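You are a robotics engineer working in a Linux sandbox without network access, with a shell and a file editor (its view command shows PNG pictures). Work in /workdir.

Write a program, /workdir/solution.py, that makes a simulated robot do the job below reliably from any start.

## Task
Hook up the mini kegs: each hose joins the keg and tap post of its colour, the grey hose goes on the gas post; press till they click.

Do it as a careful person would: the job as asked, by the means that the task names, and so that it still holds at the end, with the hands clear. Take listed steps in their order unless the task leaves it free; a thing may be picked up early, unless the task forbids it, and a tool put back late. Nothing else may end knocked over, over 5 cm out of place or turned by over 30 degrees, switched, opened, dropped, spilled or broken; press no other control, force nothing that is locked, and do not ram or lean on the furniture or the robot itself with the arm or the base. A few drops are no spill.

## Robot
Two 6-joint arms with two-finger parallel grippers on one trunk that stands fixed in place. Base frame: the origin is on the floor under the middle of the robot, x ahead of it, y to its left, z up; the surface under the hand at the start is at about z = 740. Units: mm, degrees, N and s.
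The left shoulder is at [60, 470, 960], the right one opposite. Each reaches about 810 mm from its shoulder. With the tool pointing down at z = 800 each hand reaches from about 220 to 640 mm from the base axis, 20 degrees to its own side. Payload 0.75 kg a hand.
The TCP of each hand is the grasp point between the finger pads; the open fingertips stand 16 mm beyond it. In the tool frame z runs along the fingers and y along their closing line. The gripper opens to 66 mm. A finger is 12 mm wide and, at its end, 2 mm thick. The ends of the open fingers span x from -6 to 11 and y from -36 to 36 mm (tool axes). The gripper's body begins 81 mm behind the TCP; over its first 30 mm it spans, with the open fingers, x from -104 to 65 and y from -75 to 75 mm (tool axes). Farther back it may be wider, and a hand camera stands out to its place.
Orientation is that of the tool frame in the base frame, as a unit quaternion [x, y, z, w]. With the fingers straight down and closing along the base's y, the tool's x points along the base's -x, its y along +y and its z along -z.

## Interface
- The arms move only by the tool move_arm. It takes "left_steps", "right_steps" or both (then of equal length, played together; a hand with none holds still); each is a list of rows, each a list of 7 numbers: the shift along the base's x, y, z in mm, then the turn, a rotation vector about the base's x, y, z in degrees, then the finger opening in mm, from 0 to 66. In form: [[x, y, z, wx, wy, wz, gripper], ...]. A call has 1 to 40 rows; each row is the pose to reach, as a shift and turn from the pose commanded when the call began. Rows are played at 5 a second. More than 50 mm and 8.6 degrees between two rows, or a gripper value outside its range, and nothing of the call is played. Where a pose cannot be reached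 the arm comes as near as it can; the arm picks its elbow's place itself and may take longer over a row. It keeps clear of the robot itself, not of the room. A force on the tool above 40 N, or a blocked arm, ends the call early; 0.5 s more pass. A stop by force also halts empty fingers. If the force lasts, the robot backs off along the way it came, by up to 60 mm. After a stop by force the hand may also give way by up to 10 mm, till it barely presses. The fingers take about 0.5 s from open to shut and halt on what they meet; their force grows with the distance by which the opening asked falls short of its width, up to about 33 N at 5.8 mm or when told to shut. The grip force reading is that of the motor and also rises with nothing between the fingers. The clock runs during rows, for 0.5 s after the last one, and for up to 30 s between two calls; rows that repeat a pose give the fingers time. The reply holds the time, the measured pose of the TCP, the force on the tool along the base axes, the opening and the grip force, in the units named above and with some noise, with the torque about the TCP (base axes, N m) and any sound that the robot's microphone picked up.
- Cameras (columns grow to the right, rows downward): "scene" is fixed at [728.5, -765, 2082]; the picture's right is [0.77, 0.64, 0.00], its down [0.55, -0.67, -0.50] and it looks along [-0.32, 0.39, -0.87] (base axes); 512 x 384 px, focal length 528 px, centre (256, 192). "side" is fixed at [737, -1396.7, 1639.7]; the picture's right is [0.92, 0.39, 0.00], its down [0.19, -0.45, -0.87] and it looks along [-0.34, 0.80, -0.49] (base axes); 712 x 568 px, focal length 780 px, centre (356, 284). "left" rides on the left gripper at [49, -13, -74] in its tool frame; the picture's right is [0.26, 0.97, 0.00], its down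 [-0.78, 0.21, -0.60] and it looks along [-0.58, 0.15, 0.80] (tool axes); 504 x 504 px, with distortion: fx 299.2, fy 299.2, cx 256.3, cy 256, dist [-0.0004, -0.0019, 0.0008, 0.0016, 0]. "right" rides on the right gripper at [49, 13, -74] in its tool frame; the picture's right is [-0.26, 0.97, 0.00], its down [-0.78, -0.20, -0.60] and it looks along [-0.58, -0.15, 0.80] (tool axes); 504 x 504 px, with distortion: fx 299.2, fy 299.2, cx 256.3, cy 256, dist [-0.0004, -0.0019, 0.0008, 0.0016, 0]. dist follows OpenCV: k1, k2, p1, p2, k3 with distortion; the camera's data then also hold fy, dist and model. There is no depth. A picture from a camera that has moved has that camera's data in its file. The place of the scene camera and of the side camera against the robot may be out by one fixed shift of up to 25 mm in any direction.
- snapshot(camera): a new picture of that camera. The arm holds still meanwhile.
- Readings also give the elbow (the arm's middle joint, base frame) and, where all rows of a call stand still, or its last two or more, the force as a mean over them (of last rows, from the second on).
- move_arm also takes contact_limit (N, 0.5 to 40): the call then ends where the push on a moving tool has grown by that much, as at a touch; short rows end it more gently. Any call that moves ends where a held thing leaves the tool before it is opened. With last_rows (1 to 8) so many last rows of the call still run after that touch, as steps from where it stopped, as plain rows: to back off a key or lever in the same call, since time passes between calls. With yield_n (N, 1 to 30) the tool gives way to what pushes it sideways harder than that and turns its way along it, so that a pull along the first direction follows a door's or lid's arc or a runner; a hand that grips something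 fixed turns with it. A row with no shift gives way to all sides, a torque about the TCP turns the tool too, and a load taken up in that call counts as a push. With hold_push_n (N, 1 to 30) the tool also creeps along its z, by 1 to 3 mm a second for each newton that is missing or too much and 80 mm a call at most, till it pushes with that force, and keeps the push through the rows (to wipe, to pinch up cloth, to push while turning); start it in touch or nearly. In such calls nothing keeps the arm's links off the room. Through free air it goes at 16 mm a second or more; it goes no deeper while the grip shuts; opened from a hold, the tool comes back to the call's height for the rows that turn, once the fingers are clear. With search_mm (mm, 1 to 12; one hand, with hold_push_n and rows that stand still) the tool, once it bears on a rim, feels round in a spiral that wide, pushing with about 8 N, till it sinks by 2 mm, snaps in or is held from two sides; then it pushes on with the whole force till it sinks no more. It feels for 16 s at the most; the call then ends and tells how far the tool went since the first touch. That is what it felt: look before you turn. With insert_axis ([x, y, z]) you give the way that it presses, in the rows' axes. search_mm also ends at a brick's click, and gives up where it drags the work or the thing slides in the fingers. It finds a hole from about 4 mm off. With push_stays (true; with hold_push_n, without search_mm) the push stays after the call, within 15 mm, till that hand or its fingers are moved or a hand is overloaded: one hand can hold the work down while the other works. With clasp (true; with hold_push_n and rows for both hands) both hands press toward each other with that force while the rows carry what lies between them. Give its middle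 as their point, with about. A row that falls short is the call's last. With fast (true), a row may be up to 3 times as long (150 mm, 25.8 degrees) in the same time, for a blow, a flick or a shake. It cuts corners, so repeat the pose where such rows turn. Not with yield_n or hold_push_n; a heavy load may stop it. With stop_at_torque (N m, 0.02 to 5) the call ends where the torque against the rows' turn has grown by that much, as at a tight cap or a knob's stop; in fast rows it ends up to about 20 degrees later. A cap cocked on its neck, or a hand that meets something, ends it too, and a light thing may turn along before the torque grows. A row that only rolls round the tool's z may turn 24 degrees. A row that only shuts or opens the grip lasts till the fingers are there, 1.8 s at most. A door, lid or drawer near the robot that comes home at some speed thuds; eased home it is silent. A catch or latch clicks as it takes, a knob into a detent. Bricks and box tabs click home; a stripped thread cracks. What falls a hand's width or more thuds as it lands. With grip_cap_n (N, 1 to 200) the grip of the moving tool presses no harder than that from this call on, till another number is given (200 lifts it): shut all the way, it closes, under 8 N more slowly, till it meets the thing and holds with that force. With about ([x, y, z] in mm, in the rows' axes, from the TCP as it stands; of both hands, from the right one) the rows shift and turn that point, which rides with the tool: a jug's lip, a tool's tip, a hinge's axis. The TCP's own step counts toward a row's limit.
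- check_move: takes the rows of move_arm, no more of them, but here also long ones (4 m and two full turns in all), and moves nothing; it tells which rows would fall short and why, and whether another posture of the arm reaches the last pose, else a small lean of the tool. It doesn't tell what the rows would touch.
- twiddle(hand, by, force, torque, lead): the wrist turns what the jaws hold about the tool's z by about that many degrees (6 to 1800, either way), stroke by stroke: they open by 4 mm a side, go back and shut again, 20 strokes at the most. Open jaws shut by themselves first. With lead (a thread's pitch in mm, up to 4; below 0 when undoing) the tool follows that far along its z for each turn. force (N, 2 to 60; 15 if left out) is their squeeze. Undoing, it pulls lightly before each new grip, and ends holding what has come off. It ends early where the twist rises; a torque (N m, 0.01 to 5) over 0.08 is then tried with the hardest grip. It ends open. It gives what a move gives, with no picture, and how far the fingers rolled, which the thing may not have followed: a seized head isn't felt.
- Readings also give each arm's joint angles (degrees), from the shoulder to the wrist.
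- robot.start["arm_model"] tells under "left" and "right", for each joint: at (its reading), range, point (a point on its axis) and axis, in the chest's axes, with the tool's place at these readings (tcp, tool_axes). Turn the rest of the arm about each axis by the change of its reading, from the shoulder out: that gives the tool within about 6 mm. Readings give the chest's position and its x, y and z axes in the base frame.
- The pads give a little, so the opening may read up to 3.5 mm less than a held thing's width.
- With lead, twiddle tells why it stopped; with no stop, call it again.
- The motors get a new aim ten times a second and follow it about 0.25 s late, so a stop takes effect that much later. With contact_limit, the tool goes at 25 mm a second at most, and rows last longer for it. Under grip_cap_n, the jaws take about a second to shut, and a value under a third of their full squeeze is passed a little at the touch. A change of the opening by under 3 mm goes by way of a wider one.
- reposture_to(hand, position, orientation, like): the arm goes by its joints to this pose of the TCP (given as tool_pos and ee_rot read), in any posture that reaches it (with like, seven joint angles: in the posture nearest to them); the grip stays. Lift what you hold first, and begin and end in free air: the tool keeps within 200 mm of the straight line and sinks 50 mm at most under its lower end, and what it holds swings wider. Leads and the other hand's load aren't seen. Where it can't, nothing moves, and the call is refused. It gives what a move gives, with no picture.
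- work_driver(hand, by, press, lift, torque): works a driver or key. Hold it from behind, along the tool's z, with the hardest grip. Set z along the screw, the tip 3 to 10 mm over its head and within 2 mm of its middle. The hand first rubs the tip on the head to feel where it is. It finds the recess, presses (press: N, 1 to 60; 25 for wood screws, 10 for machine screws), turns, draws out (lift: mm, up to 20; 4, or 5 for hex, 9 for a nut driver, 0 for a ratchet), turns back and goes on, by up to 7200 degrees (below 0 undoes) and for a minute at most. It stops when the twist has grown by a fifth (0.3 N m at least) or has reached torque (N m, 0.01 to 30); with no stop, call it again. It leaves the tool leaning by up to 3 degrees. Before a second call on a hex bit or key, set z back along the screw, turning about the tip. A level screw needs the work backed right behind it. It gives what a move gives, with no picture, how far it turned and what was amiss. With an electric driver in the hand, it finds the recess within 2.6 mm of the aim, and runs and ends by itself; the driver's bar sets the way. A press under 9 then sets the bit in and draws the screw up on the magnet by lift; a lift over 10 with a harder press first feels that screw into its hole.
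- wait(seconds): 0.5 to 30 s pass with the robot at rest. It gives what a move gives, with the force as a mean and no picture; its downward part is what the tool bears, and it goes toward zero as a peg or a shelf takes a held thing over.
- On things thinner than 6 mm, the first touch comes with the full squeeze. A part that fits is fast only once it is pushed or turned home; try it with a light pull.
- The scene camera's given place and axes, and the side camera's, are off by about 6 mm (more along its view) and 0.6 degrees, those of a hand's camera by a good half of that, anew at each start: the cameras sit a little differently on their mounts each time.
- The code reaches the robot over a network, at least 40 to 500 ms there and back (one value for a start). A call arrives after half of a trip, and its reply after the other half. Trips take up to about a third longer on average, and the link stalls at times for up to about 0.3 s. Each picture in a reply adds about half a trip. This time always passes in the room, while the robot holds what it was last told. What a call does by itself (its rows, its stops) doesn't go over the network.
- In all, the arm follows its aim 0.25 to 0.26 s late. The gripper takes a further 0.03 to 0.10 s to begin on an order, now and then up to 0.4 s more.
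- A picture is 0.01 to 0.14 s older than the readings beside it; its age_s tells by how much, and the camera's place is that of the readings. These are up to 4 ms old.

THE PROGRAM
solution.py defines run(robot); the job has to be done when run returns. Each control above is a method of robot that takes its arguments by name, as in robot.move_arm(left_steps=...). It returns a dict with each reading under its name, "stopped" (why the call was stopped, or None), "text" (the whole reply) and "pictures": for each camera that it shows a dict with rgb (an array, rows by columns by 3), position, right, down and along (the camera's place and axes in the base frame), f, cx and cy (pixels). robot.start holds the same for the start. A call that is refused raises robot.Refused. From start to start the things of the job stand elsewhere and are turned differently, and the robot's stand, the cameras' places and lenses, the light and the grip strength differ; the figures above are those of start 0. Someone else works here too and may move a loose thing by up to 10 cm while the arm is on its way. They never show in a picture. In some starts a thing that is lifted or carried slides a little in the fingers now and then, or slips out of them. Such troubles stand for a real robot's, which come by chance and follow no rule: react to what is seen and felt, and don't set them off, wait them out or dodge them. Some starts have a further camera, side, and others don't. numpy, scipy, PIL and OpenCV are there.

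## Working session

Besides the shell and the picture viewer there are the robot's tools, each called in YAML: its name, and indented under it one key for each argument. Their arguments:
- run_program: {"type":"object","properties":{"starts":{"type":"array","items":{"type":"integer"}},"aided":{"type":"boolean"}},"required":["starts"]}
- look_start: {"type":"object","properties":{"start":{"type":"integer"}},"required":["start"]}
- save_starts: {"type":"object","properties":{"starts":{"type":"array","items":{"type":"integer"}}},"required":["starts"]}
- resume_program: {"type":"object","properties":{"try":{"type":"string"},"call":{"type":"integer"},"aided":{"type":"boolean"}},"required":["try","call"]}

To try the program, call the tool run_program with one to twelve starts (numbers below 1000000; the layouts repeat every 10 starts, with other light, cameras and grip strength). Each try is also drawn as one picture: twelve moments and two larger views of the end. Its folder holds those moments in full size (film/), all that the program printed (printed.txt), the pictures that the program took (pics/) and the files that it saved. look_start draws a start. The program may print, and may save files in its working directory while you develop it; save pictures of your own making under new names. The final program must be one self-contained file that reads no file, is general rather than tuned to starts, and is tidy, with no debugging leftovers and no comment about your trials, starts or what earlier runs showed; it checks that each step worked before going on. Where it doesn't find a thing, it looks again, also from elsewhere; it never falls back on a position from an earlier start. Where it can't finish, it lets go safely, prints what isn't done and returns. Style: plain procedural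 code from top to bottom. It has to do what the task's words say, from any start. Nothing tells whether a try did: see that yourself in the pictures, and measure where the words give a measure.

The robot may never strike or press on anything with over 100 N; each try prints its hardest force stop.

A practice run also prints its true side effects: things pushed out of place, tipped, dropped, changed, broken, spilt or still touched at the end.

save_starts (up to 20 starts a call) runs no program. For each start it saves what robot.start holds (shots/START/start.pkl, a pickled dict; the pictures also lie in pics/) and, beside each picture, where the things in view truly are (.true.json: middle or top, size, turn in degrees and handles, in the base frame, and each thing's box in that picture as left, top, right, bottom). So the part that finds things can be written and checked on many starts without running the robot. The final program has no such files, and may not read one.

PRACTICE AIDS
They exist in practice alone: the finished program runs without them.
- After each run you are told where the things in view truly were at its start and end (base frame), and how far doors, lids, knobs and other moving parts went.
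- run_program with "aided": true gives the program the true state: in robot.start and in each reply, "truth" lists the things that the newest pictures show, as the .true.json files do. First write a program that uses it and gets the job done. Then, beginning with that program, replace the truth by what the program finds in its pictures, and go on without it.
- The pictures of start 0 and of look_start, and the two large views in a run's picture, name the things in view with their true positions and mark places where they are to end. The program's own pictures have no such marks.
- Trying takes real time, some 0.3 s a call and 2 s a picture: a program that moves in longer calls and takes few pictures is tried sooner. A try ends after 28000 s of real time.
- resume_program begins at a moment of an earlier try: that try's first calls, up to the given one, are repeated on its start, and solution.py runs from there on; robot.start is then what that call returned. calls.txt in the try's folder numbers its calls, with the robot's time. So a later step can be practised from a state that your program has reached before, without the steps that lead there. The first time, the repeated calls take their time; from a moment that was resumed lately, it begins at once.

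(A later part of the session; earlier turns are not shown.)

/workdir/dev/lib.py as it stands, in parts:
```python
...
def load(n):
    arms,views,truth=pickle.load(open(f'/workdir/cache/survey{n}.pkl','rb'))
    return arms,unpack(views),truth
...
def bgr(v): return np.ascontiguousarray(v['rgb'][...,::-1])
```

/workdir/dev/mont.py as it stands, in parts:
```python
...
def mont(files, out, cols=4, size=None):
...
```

```bash
cd /workdir; ls; ls src dev cache runs; wc -l src/*.py; cat src/p0_head.py src/p1_arm.py
```

```text
cache
dev
pics
runs
shots
solution.py
src
start0
v
cache:
survey0.pkl
survey1.pkl
survey2.pkl
survey3.pkl
survey4.pkl
survey5.pkl
survey6.pkl
survey7.pkl
survey8.pkl
survey9.pkl

dev:
ba.py
ba2.py
base.py
e1.py
e2.py
e3.py
fit.py
fit2.py
geo.py
jf.py
lib.py
mont.py
prof.py
x_survey.py

runs:
002_start1
003_start17
003_start3
003_start5
004_start3
005_start5
006_start1
006_start5
007_start0
007_start1
007_start2
007_start3
007_start4
007_start5
007_start6
007_start7
007_start8
007_start9

src:
p0_head.py
p1_arm.py
p2_calib.py
p3_find.py
   58 src/p0_head.py
  133 src/p1_arm.py
  149 src/p2_calib.py
  171 src/p3_find.py
  511 total
"""Hook up the mini kegs: press each hose's plugs onto the posts of its colour.

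Units are mm, degrees and N. A pose is a pair (position, rotation matrix) in the base frame.
"Read" poses are what the motors report; "true" poses are corrected by the calibration.
"""
import cv2
import numpy as np
from scipy.spatial.transform import Rotation

HANDS = ('left', 'right')
UP = np.array([0.0, 0.0, 1.0])
TABLE = 740.0


# ---------------------------------------------------------------- geometry

def unit(v):
    return v / np.linalg.norm(v, axis=-1, keepdims=True)


def wrap(angle):
    return (angle + 180.0) % 360.0 - 180.0


def heading(v):
    return np.degrees(np.arctan2(v[1], v[0]))


def towards(angle):
    return np.array([np.cos(np.radians(angle)), np.sin(np.radians(angle)), 0.0])


def angle_between(a, b):
    return np.degrees(np.arccos(np.clip(unit(a) @ unit(b), -1, 1)))


def rot_z(angle):
    c, s = np.cos(np.radians(angle)), np.sin(np.radians(angle))
    return np.array([[c, -s, 0], [s, c, 0], [0, 0, 1]])


def rot_y(angle):
    c, s = np.cos(np.radians(angle)), np.sin(np.radians(angle))
    return np.array([[c, 0, s], [0, 1, 0], [-s, 0, c]])


def turn(vector):
    return cv2.Rodrigues(np.radians(np.asarray(vector, float)))[0]


def turn_vector(matrix):
    return Rotation.from_matrix(matrix).as_rotvec(degrees=True)


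def leaning(azimuth, lean):
    """Tool axes with the fingers pointing down and, by `lean`, towards `azimuth`."""
    return rot_z(azimuth) @ rot_y(180.0 - lean)


# ---------------------------------------------------------------- the arms

JOINTS = [0, 1, 3, 4, 5, 6]


def make_arm(start, hand):
    """Link lengths, camera mount and running state of one arm."""
    model = start['arm_model'][hand]
    points, joints = np.array(model['point']), np.array(model['at'])[JOINTS]
    sign = np.sign(model['axis'][0][2])
    upper = points[3] - points[1]
    arm = dict(hand=hand, sign=sign, shoulder=points[1] + start['chest position'],
               upper=np.linalg.norm(upper), fore=np.linalg.norm(points[5] - points[3]),
               tool=np.linalg.norm(model['tcp'] - points[5]),
               crank=np.degrees(np.arctan2(upper @ towards(sign * joints[0]), upper[2])) - joints[1],
               limits=np.array(model['range'])[JOINTS], error=np.zeros(12), grip=66.0)
    take_readings(arm, start)
    arm['command'] = arm['read']
    picture, axes = start['pictures'][hand], np.array(model['tool_axes']).T
    arm['mount'] = (axes.T @ (picture['position'] - arm['read'][0]), square(axes.T @ picture_axes(picture)))
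    return arm


def square(matrix):
    u, _, v = np.linalg.svd(matrix)
    return u @ v


def picture_axes(picture):
    return square(np.array([picture['right'], picture['down'], picture['along']]).T)


def take_readings(arm, reply):
    hand = arm['hand']
    arm['read'] = (np.array(reply[hand + '_tool_pos'], float), Rotation.from_quat(reply[hand + '_ee_rot']).as_matrix())
    arm['joints'] = np.array(reply[hand + '_joint angles'])[JOINTS]
    arm['force'] = np.array(reply[hand + '_contact_force'], float)
    arm['opening'] = reply[hand + '_opening']


def forward(arm, q):
    """Tool pose at the joint angles q."""
    sign = arm['sign']
    base = rot_z(sign * q[0])
    fore = base @ rot_y(q[1] + q[2])
    axes = fore @ rot_z(sign * q[3]) @ rot_y(q[4]) @ rot_z(sign * q[5])
    elbow = arm['shoulder'] + arm['upper'] * (base @ rot_y(q[1] + arm['crank']))[:, 2]
    return elbow + arm['fore'] * fore[:, 2] + arm['tool'] * axes[:, 2], axes


def inverse(arm, pose, near=None):
    """Joint angles for a tool pose, nearest to `near` if given; None where the arm is too short."""
    sign, upper, fore = arm['sign'], arm['upper'], arm['fore']
    wrist = pose[0] - arm['tool'] * pose[1][:, 2] - arm['shoulder']
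    span = np.linalg.norm(wrist)
    if not 100 < span < upper + fore - 1:
        return None
    elbow = np.degrees(np.arccos((span ** 2 - upper ** 2 - fore ** 2) / (2 * upper * fore)))
    rise = np.degrees(np.arctan2(np.hypot(*wrist[:2]), wrist[2])
                      - np.arccos((span ** 2 + upper ** 2 - fore ** 2) / (2 * span * upper)))
    rest = (rot_z(heading(wrist)) @ rot_y(rise + elbow)).T @ pose[1]
    roll, pitch = heading(rest[:, 2]), np.degrees(np.arccos(np.clip(rest[2, 2], -1, 1)))
    spin = heading([-rest[2, 0], rest[2, 1]])
    if abs(wrap(roll - (0 if near is None else sign * near[3]))) > 90:
        roll, pitch, spin = wrap(roll + 180), -pitch, wrap(spin + 180)
    return np.array([sign * heading(wrist), rise - arm['crank'], elbow + arm['crank'], sign * roll, pitch, sign * spin])


def corrected(arm, pose, q, error=None):
    """The true tool pose that belongs to a read pose taken at about the joint angles q."""
    error = arm['error'] if error is None else error
    (p0, r0), (p1, r1) = forward(arm, q), forward(arm, q + error[:6])
    change = r1 @ r0.T
    return p1 + change @ (pose[0] - p0), change @ pose[1]


def tool_pose(arm):
    return corrected(arm, arm['read'], arm['joints'])


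def joints_for(arm, pose, near=None):
    """Joint readings that bring the tool truly to a pose, or None if it is not well within reach."""
    q = inverse(arm, pose, None if near is None else near + arm['error'][:6])
    if q is None:
        return None
    q = q - arm['error'][:6]
    inside = np.all(q > arm['limits'][:, 0] + 4) and np.all(q < arm['limits'][:, 1] - 4)
    return q if inside and q[2] > arm['crank'] + 16 else None


def rows_through(arm, poses, grip):
    here = arm['command']
    return [[*map(float, p - here[0]), *map(float, turn_vector(r @ here[1].T)), float(grip)] for p, r in poses]


def play(robot, arms, paths, **options):
    """Send the hands named in `paths` through their read poses, one row each; returns the last reply."""
    count = max(len(path) for path in paths.values())
    paths = {hand: path + path[-1:] * (count - len(path)) for hand, path in paths.items()}
    for first in range(0, count, 20):
        parts = {hand: path[first:first + 20] for hand, path in paths.items()}
        steps = {hand + '_steps': rows_through(arms[hand], part, arms[hand]['grip']) for hand, part in parts.items()}
        reply = robot.move_arm(**steps, **options)
        for arm in arms.values():
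            take_readings(arm, reply)
        for hand, part in parts.items():
            arms[hand]['command'] = arms[hand]['read'] if reply['stopped'] else part[-1]
        if reply['stopped']:
            break
    return reply


def straight(first, last, step=30.0):
    """Poses along a straight line, without the first."""
    shift, change = last[0] - first[0], turn_vector(last[1] @ first[1].T)
    count = int(max(1, np.ceil(np.linalg.norm(shift) / step), np.ceil(np.linalg.norm(change) / 7)))
    return [(first[0] + shift * k / count, turn(change * k / count) @ first[1]) for k in range(1, count + 1)]


def by_joints(arm, goal, step=35.0):
    """Read poses that take the arm to the joint angles `goal`, each joint at an even pace."""
    first = inverse(arm, arm['command'], arm['joints'])
    first = arm['joints'] if first is None or np.abs(first - arm['joints']).max() > 15 else first
    knots = [arm['command']] + [forward(arm, q) for q in np.linspace(first, goal, 101)[1:]]
    cost = np.cumsum([max(np.linalg.norm(b[0] - a[0]) / step, np.linalg.norm(turn_vector(b[1] @ a[1].T)) / 6)
                      for a, b in zip(knots, knots[1:])])
    count = int(np.ceil(cost[-1] + 1e-6))
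    path = [arm['command']]
    for k in range(1, count + 1):
        path += straight(path[-1], knots[1 + min(99, np.searchsorted(cost, cost[-1] * k / count))], 45.0)
    return path[1:] + path[-1:]
```

```bash
cd /workdir; cat src/p2_calib.py src/p3_find.py; cat dev/lib.py dev/x_survey.py dev/mont.py
```

```text
# ---------------------------------------------------------------- pictures and calibration

# Survey poses of the left hand (x, y, z, azimuth, lean); the right hand's are their mirror image.
SURVEY = [(330, 20, 1000, 0, 0), (320, 130, 950, -25, -10), (300, 280, 950, 5, -15), (330, 430, 990, 20, -10),
          (430, 440, 1000, -75, 0), (450, 320, 1015, -5, 35), (400, 250, 1000, 65, 10), (460, 270, 1015, -50, 25),
          (450, 190, 1015, 20, 8), (440, 100, 1015, -35, 15)]


def look(robot, arm):
    """An undistorted picture from a hand's camera, with the read tool pose at which it was taken."""
    picture = robot.snapshot(camera=arm['hand'])['pictures'][arm['hand']]
    lens = np.array([[picture['f'], 0, picture['cx']], [0, picture.get('fy', picture['f']), picture['cy']], [0, 0, 1]])
    rgb = cv2.undistort(np.ascontiguousarray(picture['rgb']), lens, np.array(picture.get('dist', [0.0] * 5)))
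    axes = picture_axes(picture) @ arm['mount'][1].T
    view = dict(hand=arm['hand'], rgb=rgb, focal=np.diag(lens)[:2], centre=lens[:2, 2], joints=arm['joints'],
                read=(picture['position'] - axes @ arm['mount'][0], axes), opening=arm['opening'])
    place_view(arm, view)
    return view


def camera_pose(arm, view, error):
    """True tool pose and true camera pose of a view, for given joint offsets and mount errors."""
    place, axes = corrected(arm, view['read'], view['joints'], error)
    return (place, axes), (place + axes @ (arm['mount'][0] + error[9:]), axes @ turn(error[6:9]) @ arm['mount'][1])


def place_view(arm, view):
    view['tool'], view['camera'] = camera_pose(arm, view, arm['error'])


def project(view, points, camera=None):
    """Pixels of points; what is behind the camera lands far outside the picture."""
    place, axes = camera or view['camera']
    local = (points - place) @ axes
    return np.where(local[..., 2:] > 5, local[..., :2] / np.maximum(local[..., 2:], 5), -9) * view['focal'] + view['centre']


def rays(view, pixels, camera=None):
    flat = (pixels - view['centre']) / view['focal']
    return np.concatenate([flat, np.ones_like(flat[..., :1])], -1) @ (camera or view['camera'])[1].T


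def on_level(view, pixels, height, camera=None):
    """Where the lines of sight through pixels meet a level plane."""
    place, along = (camera or view['camera'])[0], rays(view, pixels, camera)
    return place + along * (height - place[2]) / np.minimum(along[..., 2:], -1e-3)


def sample(image, pixels):
    """Interpolated values of an image at an array of pixels; zero outside."""
    flat = pixels.reshape(-1, 2).astype(np.float32)
    padded = np.concatenate([flat, np.zeros((-len(flat) % 1024, 2), np.float32)]).reshape(-1, 1024, 2)
    values = cv2.remap(image, padded, None, cv2.INTER_LINEAR)
    return values.reshape(-1, *image.shape[2:])[:len(flat)].reshape(*pixels.shape[:-1], *image.shape[2:])


def level_grid(x_range, y_range, height, step):
    x, y = np.meshgrid(np.arange(*x_range, step), np.arange(*y_range, step), indexing='ij')
    return np.stack([x, y, np.full(x.shape, height)], -1).astype(np.float32)


def grain_features(view):
    """Features of the table's grain, found in the picture as it would look from straight above."""
    y = view['camera'][0][1]
    pixels = project(view, level_grid((220, 720), (y - 330, y + 330), TABLE, 1.0)).astype(np.float32)
    top = np.log(cv2.GaussianBlur(sample(view['rgb'], pixels), (0, 0), 0.8).astype(np.float32) + 4)
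    light, tint = top.mean(2), top[..., :2] - top[..., 1:]
    lit = light > np.percentile(light, 95) - 0.8
    mask = lit & (np.linalg.norm(tint - np.median(tint[lit], axis=0), axis=2) < 0.22)
    mask = cv2.erode(cv2.morphologyEx(mask.astype(np.uint8), cv2.MORPH_CLOSE, np.ones((3, 3))), np.ones((9, 9)))
    smooth = cv2.GaussianBlur(light * mask, (0, 0), 7) / (cv2.GaussianBlur(mask.astype(np.float32), (0, 0), 7) + 1e-4)
    grain = np.clip(128 + 1500 * cv2.GaussianBlur((light - smooth) * mask, (0, 0), 0.7), 0, 255).astype(np.uint8)
    keys, codes = cv2.SIFT_create(1500, contrastThreshold=0.02).detectAndCompute(grain, cv2.erode(mask, np.ones((7, 7))))
    if len(keys) < 20:
        return None
    found = sample(pixels, np.array([key.pt for key in keys])).astype(float)
    return found, on_level(view, found, TABLE)[:, :2], codes


def match_grain(first, second):
    """Pixels in two views that show the same spots of the table."""
    if first is None or second is None:
        return None
    gaps = 2 * 512.0 ** 2 - 2 * first[2] @ second[2].T
    gaps[np.abs(first[1][:, None, 1] - second[1][None, :, 1]) > 130] = 1e9
    best = np.argpartition(gaps, 1, axis=1)[:, :2]
    near = np.take_along_axis(gaps, best, 1)
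    a = np.flatnonzero(near[:, 0] < 0.64 * near[:, 1])
    b = best[a, 0]
    if len(a) < 14:
        return None
    plane, agree = cv2.findHomography(first[1][a], second[1][b], cv2.RANSAC, 1.5)
    if plane is None or agree.sum() < 14:
        return None
    keep = np.flatnonzero(agree)
    keep = keep[::1 + len(keep) // 50]
    return first[0][a[keep]], second[0][b[keep]]


def robust_fit(residuals, guess, spread, scales, begin=None, step=1e-2):
    """Gauss-Newton fit of values that lie within about `spread` of `guess`, with outliers beyond `scales` muted."""
    values = (guess if begin is None else begin).copy()
    for scale in scales:
        base = residuals(values)
        slope = np.array([residuals(values + step * e) - base for e in np.eye(len(values))]).T / step
        weighted = slope.T / (1 + (base / scale) ** 2)
        values -= np.linalg.solve(weighted @ slope + np.diag(spread ** -2.0),
                                  weighted @ base + (values - guess) / spread ** 2)
    return values


def calibrate(arms, views):
    """Fit both arms' joint offsets and camera mounts so that all views agree on the table's grain."""
    features = [grain_features(view) for view in views]
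    pairs = [(a, b, match_grain(features[a], features[b])) for a in range(len(views)) for b in range(a)]
    pairs = [pair for pair in pairs if pair[2] is not None]
    if any(sum(views[a]['hand'] == views[b]['hand'] == hand for a, b, _ in pairs) < 8 for hand in HANDS):
        return False

    def residuals(values):
        errors = dict(zip(HANDS, values.reshape(2, 12)))
        cameras = [camera_pose(arms[view['hand']], view, errors[view['hand']])[1] for view in views]
        return np.concatenate([project(views[b], on_level(views[a], seen[0], TABLE, cameras[a]), cameras[b]) - seen[1]
                               for a, b, seen in pairs]).ravel()

    spread = np.tile([0.7, 0.5, 0.5, 3, 3, 3, 0.3, 0.3, 0.3, 3, 3, 4], 2)
    values = robust_fit(residuals, np.zeros(24), spread, [30, 15, 8, 4, 2, 1, 1, 1])
    for hand, error in zip(HANDS, values.reshape(2, 12)):
        arms[hand]['error'] = error
    for view in views:
        place_view(arms[view['hand']], view)
    return np.median(np.abs(residuals(values))) < 1.0


def mirrored(arm, x, y, z, azimuth, lean):
    side = np.sign(arm['shoulder'][1])
    return np.array([x, side * y, z], float), leaning(side * azimuth, lean)


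def survey(robot, arms):
    """Pictures of the whole table by both hands, which keep out of step so as to stay apart."""
    views = []
    for k in range(len(SURVEY)):
        spots = dict(left=SURVEY[k], right=SURVEY[(k + 4) % len(SURVEY)])
        play(robot, arms, {hand: by_joints(arm, joints_for(arm, mirrored(arm, *spots[hand]))) for hand, arm in arms.items()})
        views += [look(robot, arm) for arm in arms.values()]
    return views


# ---------------------------------------------------------------- finding posts and plugs

COLOURS = ('red', 'yellow', 'blue', 'grey')
# Parts as (foot, top, radius) along the axis: a plug from its mouth, a post from the top of its ring.
COLLAR, BODY, CAP = (0.0, 13.0, 14.2), (13.0, 42.5, 11.5), (42.5, 45.0, 9.0)
RING, NIPPLE = (-4.0, 0.0, 13.0), (0.0, 20.0, 6.6)
BARB_HEIGHT = 32.0


def ramp(value, low, high):
    return np.clip((value - low) / (high - low), 0, 1)


def finger_corners(side, opening):
    """Corners of one finger in the tool frame."""
    return np.array([(x * half, side * (opening / 2 + y * thick), z) for x in (-1, 1) for y in (0, 1)
                     for z, half, thick in ((16, 6, 3), (-48, 28, 23), (-58, 28, 23))])


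def colour_maps(view):
    """How well each pixel fits each of the COLOURS, and whether it is clear of the fingers (last layer)."""
    if 'maps' not in view:
        rgb = cv2.GaussianBlur(view['rgb'].astype(np.float32), (0, 0), 0.6)
        hue, saturation, value = cv2.split(cv2.cvtColor(rgb / 255, cv2.COLOR_RGB2HSV))
        lit = ramp(value, 0.1, 0.2)
        red = ramp(np.abs(wrap(hue - 355)), 24, 14) * ramp(saturation, 0.2, 0.38) * lit
        blue = ramp(np.abs(hue - 219), 26, 15) * ramp(saturation, 0.15, 0.32) * lit
        yellow = ramp(saturation + 0.012 * np.minimum(hue - 36, 12), 0.62, 0.74) * ramp(hue, 31, 36) * ramp(hue, 75, 65) * lit
        grey = ramp(saturation, 0.3, 0.16) * ramp(value, 0.26, 0.38) * (1 - blue) * (1 - red)
        clear = np.ones(hue.shape, np.uint8)
        for side in (-1, 1):
            corners = project(view, finger_corners(side, view['opening']) @ view['tool'][1].T + view['tool'][0])
            cv2.fillConvexPoly(clear, cv2.convexHull(corners.astype(np.int32)), 0)
        clear = cv2.erode(clear, np.ones((7, 7)), borderValue=0)
        view['maps'] = np.dstack([red, yellow, blue, grey]).astype(np.float32) * clear[..., None]
        view['clear'] = clear.astype(np.float32)
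    return view['maps'], view['clear']


def annulus(inner, outer, step):
    reach = np.arange(-int(outer / step) - 1, int(outer / step) + 2) * step
    radius = np.hypot(*np.meshgrid(reach, reach))
    shape = ramp(outer - radius, -step / 2, step / 2) * ramp(radius - inner, -step / 2, step / 2)
    return (shape / shape.sum()).astype(np.float32)


def level_colours(views, grid):
    """Mean colour fit at the points of a level grid, over the views that look down on them."""
    total, weights = 0.0, 0.15
    for view in views:
        maps, clear = colour_maps(view)
        pixels, sight = project(view, grid), view['camera'][0] - grid
        distance = np.linalg.norm(sight, axis=-1)
        weight = (ramp(sight[..., 2] / distance, 0.35, 0.8) * np.minimum(1, 280 / distance) ** 2).astype(np.float32)
        total = total + sample(maps, pixels) * weight[..., None]
        weights = weights + sample(clear, pixels) * weight
    return total / weights[..., None]


def round_spots(layers, inner, outer, step):
    """How much each place looks like a filled ring of these radii with nothing of its colour around it."""
    return (cv2.filter2D(layers, -1, annulus(inner, outer, step))
            - cv2.filter2D(layers, -1, annulus(outer + 2.5, outer + 7, step)))


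def across(axis):
    first = unit(np.cross(axis, UP if abs(axis[2]) < 0.7 else [1.0, 0, 0]))
    return first, np.cross(axis, first)


def rims(place, axis, part, margin=0.0):
    """Points on both end circles of a cylindrical part."""
    first, second = across(axis)
    angles = np.linspace(0, 2 * np.pi, 60, endpoint=False)[:, None]
    circle = (part[2] + margin) * (np.cos(angles) * first + np.sin(angles) * second)
    return np.concatenate([place + axis * part[0] + circle, place + axis * part[1] + circle])


def outline_edges(view, colour, place, axis, part, hiders, reach):
    """Outward normals of a coloured part's outline, and how far along each the picture has its edge."""
    angles = np.linspace(0, 2 * np.pi, 48, endpoint=False)
    normals = np.stack([np.cos(angles), np.sin(angles)], 1)
    corners = project(view, rims(place, axis, part))
    points = corners[np.argmax(normals @ corners.T, 1)]
    steps = np.arange(-reach - 3, reach + 3.1, 0.5)
    lines = points[:, None] + normals[:, None] * steps[:, None]
    maps, clear = colour_maps(view)
    usable = sample(clear, lines)[:, [len(steps) // 2 - 6, len(steps) // 2 + 6]].min(1) > 0.99
    for hider in hiders:
        hull = cv2.convexHull(project(view, hider).astype(np.float32))
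        usable &= np.array([cv2.pointPolygonTest(hull, tuple(map(float, p)), False) < 0 for p in points])
    sideways = normals[:, None, ::-1] * [1, -1]
    profile = sum(sample(view['rgb'], lines + k * sideways).astype(float) for k in (-1, 0, 1)) / 3
    fit = sample(maps, lines)[..., COLOURS.index(colour)]
    slope = np.linalg.norm(profile[:, 8:-4] - profile[:, 4:-8], axis=2)
    drop = np.maximum(fit[:, 1:-11], fit[:, 3:-9]) * (1.15 - np.minimum(fit[:, 11:-1], fit[:, 9:-3]))
    peak = np.zeros(slope.shape, bool)
    peak[:, 1:-1] = (slope[:, 1:-1] >= slope[:, :-2]) & (slope[:, 1:-1] > slope[:, 2:])
    merit = peak * np.minimum(slope, 45) * drop * np.exp(-0.5 * (steps[6:-6] / reach) ** 2)
    best, row = np.clip(np.argmax(merit, 1), 1, slope.shape[1] - 2), np.arange(len(points))
    before, at, after = slope[row, best - 1], slope[row, best], slope[row, best + 1]
    offset = steps[6:-6][best] + 0.25 * (before - after) / np.minimum(before - 2 * at + after, -1e-6)
    found = usable & (merit[row, best] > 5)
    return normals[found], (np.sum(normals * points, 1) + offset)[found], usable.sum()


def fit_outlines(views, colour, place, axis, parts, hiders, spread, reach=4.0):
    """Move and tip a round thing till the outlines of its coloured parts lie on the pictures' edges.

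    `spread` says how far it may be off (three shifts, then the tilt), `hiders(place, axis, part)` gives the
    solids that may cover a part. Returns its place, its axis and the share of the visible outline that fits.
    """
    first, second = across(axis)
    spread = np.array([*spread, spread[3]], float)

    def moved(values):
        return place + values[:3], unit(axis + np.radians(values[3]) * first + np.radians(values[4]) * second)

    values, edges = np.zeros(5), []

    def residuals(trial):
        return np.concatenate([np.zeros(1)] + [np.max(normals @ project(view, rims(*moved(trial), part)).T, 1) - seen
                                               for view, part, normals, seen, _ in edges])

    for width in (reach, reach / 2, 0.8, 0.5):
        now, edges = moved(values), []
        for view in views:
            scale = view['focal'][0] / np.linalg.norm(now[0] - view['camera'][0])
            edges += [(view, part, *outline_edges(view, colour, *now, part, hiders(*now, part), round(1.5 + width * scale)))
                      for part in parts]
        values = robust_fit(residuals, np.zeros(5), spread / 3, [2 + 2 * width, 1 + width, 0.5 + width / 2], values)
    visible = sum(edge[4] for edge in edges)
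    return *moved(values), (np.sum(np.abs(residuals(values)) < 1.5) - 1) / max(visible, 20)


def seeing(views, point, farthest=420.0):
    """The views that show a point clear of the fingers, from near enough."""
    return [view for view in views if np.linalg.norm(view['camera'][0] - point) < farthest
            and sample(colour_maps(view)[1], project(view, point[None]))[0] > 0.9]


def fit_post(views, colour, place, spread=(6, 6, 6), reach=4.0, covers=()):
    place, _, quality = fit_outlines(seeing(views, place), colour, place, UP, [RING],
                                     lambda p, a, part: [rims(p, a, NIPPLE, 1.0), *covers], (*spread, 1e-3), reach)
    return place, quality


def find_posts(views):
    """The top middle of each post's ring, by (kind, colour); the kegs' posts are the high ones."""
    heights = np.arange(TABLE + 58, TABLE + 200, 4.0)
    grids = np.array([level_grid((440, 660), (-560, 560), height, 2.5) for height in heights])
    spots = np.array([round_spots(level_colours(views, grid), 6, 13, 2.5) for grid in grids])
    high = grids[..., 2] > TABLE + 130
    posts = {}
    for index, colour in enumerate(COLOURS):
        zones = dict(keg=high, tap=~high)
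        if colour == 'grey':
            taps = np.array([place for (kind, _), place in posts.items() if kind == 'tap'])
            if len(taps) < 2:
                break
            offsets, row = grids - taps.mean(0), np.linalg.svd(taps - taps.mean(0))[2][0]
            zones = dict(tap=(np.linalg.norm(np.cross(offsets, row), axis=-1) < 8) & (np.abs(offsets @ row) < 180))
        for kind, zone in zones.items():
            best = np.unravel_index(np.argmax(spots[..., index] * zone), zone.shape)
            place, quality = fit_post(views, colour, grids[best].astype(float))
            if spots[best][index] > 0.12 and quality > 0.3:
                posts[kind, colour] = place
            print(kind, colour, place, spots[best][index].round(2), round(quality, 2))
    return posts

import pickle, sys, glob, time
sys.path.insert(0,'/workdir/dev')
for _f in sorted(glob.glob('/workdir/src/p*.py')): exec(compile(open(_f).read(),_f,'exec'))
from mont import mont
np.set_printoptions(precision=1,suppress=True,linewidth=200)
def unpack(views):
    for v in views: v['rgb']=cv2.imdecode(v['rgb'],1)
    return views
def load(n):
    arms,views,truth=pickle.load(open(f'/workdir/cache/survey{n}.pkl','rb'))
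    return arms,unpack(views),truth
def true_plugs(truth):
    out=[]
    for t in truth:
        if 'plug' in t['name']:
            b=towards(t['yaw']-90); out.append((t['name'].split()[0],np.array(t['centre'])-4.5*b,t['yaw']-90,t['tilt']))
    return out
def bgr(v): return np.ascontiguousarray(v['rgb'][...,::-1])
import pickle, os, time
def pack(views):
    return [{k: (cv2.imencode('.png', v)[1] if k == 'rgb' else v) for k, v in w.items() if k in ('hand','rgb','focal','centre','joints','read','opening','tool','camera')} for w in views]
def run(robot):
    arms = {hand: make_arm(robot.start, hand) for hand in HANDS}
    views = survey(robot, arms)
    t = time.time(); ok = calibrate(arms, views)
    print(ok, round(time.time() - t, 1), [arms[h]['error'].round(1).tolist() for h in HANDS])
    n = os.getcwd().split('start')[-1]
    pickle.dump((arms, pack(views), robot.start.get('truth')), open(f'/workdir/cache/survey{n}.pkl', 'wb'))
import sys, cv2, numpy as np, glob
def mont(files, out, cols=4, size=None):
    ims=[]
    for f in files:
        im=cv2.imread(f) if isinstance(f,str) else f
        if size: im=cv2.resize(im,(size,int(size*im.shape[0]/im.shape[1])),interpolation=cv2.INTER_AREA if size<im.shape[1] else cv2.INTER_CUBIC)
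        else: im=im.copy()
        if isinstance(f,str): cv2.putText(im,f.split('/')[-1][:-4],(3,14),0,0.5,(255,255,0),1)
        ims.append(im)
    H=max(i.shape[0] for i in ims); W=max(i.shape[1] for i in ims)
    rows=(len(ims)+cols-1)//cols
    o=np.zeros((rows*H,cols*W,3),np.uint8)
    for k,im in enumerate(ims): o[k//cols*H:k//cols*H+im.shape[0],k%cols*W:k%cols*W+im.shape[1]]=im
    cv2.imwrite(out,o)
if __name__=='__main__':
    mont(sys.argv[4:],sys.argv[1],int(sys.argv[2]),int(sys.argv[3]) or None)
```

```bash
cd /workdir; ls start0/pics shots | head -60; python3 - <<'E'
exec(open('dev/lib.py').read())
arms,views,truth=load(0)
for t in truth: print(t)
mont([bgr(v) for v in views],'v/a.png',5,380)
E
```

```text
shots:
0
1
10
11
12
13
14
15
16
17
18
19
2
20
21
22
23
24
25
26
27
28
29
3
30
31
32
33
34
35
36
37
38
39
4
5
6
7
8
9

start0/pics:
000_left.json
000_left.png
000_right.json
000_right.png
000_scene.json
000_scene.png
000_side.json
000_side.png
{'name': 'yellow hose', 'centre': [305.0, -104.0, 753.0], 'corners': [[324.0, -378.0, 767.0], [291.0, 184.0, 771.0], [291.0, 184.0, 771.0], [320.0, -380.0, 772.0]], 'top_z': 772.0}
{'name': 'yellow hose plug', 'centre': [301.0, 207.0, 763.0], 'size': [29.0, 38.0, 45.0], 'yaw': -25.0, 'tilt': 3, 'foot_top_z': [739.0, 787.0]}
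{'name': 'yellow hose plug', 'centre': [304.0, -352.0, 763.0], 'size': [29.0, 38.0, 45.0], 'yaw': 31.0, 'tilt': 2, 'foot_top_z': [740.0, 786.0]}
{'name': 'red hose', 'centre': [299.0, 1.0, 757.0], 'corners': [[329.0, -285.0, 772.0], [293.0, 264.0, 772.0], [269.0, 261.0, 770.0], [329.0, -285.0, 772.0]], 'top_z': 773.0}
{'name': 'red hose plug', 'centre': [313.0, 250.0, 762.0], 'size': [29.0, 38.0, 45.0], 'yaw': -124.0, 'tilt': 0, 'foot_top_z': [740.0, 785.0]}
{'name': 'red hose plug', 'centre': [320.0, -308.0, 763.0], 'size': [29.0, 38.0, 45.0], 'yaw': 160.0, 'tilt': 2, 'foot_top_z': [739.0, 786.0]}
{'name': 'blue hose', 'centre': [407.0, -65.0, 752.0], 'corners': [[419.0, 199.0, 769.0], [400.0, 197.0, 772.0], [387.0, -349.0, 773.0], [387.0, -349.0, 773.0]], 'top_z': 773.0}
{'name': 'blue hose plug', 'centre': [379.0, 185.0, 762.0], 'size': [29.0, 38.0, 45.0], 'yaw': 120.0, 'tilt': 0, 'foot_top_z': [740.0, 785.0]}
{'name': 'blue hose plug', 'centre': [377.0, -372.0, 764.0], 'size': [29.0, 38.0, 45.0], 'yaw': 159.0, 'tilt': 8, 'foot_top_z': [739.0, 789.0]}
{'name': 'grey gas hose', 'centre': [432.0, -476.0, 806.0], 'corners': [[512.0, -495.0, 910.0], [366.0, -377.0, 779.0], [366.0, -377.0, 779.0], [460.0, -510.0, 784.0]], 'top_z': 912.0}
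{'name': 'grey hose plug', 'centre': [347.0, -365.0, 766.0], 'size': [29.0, 38.0, 45.0], 'yaw': 57.0, 'tilt': 12, 'foot_top_z': [739.0, 793.0]}
```

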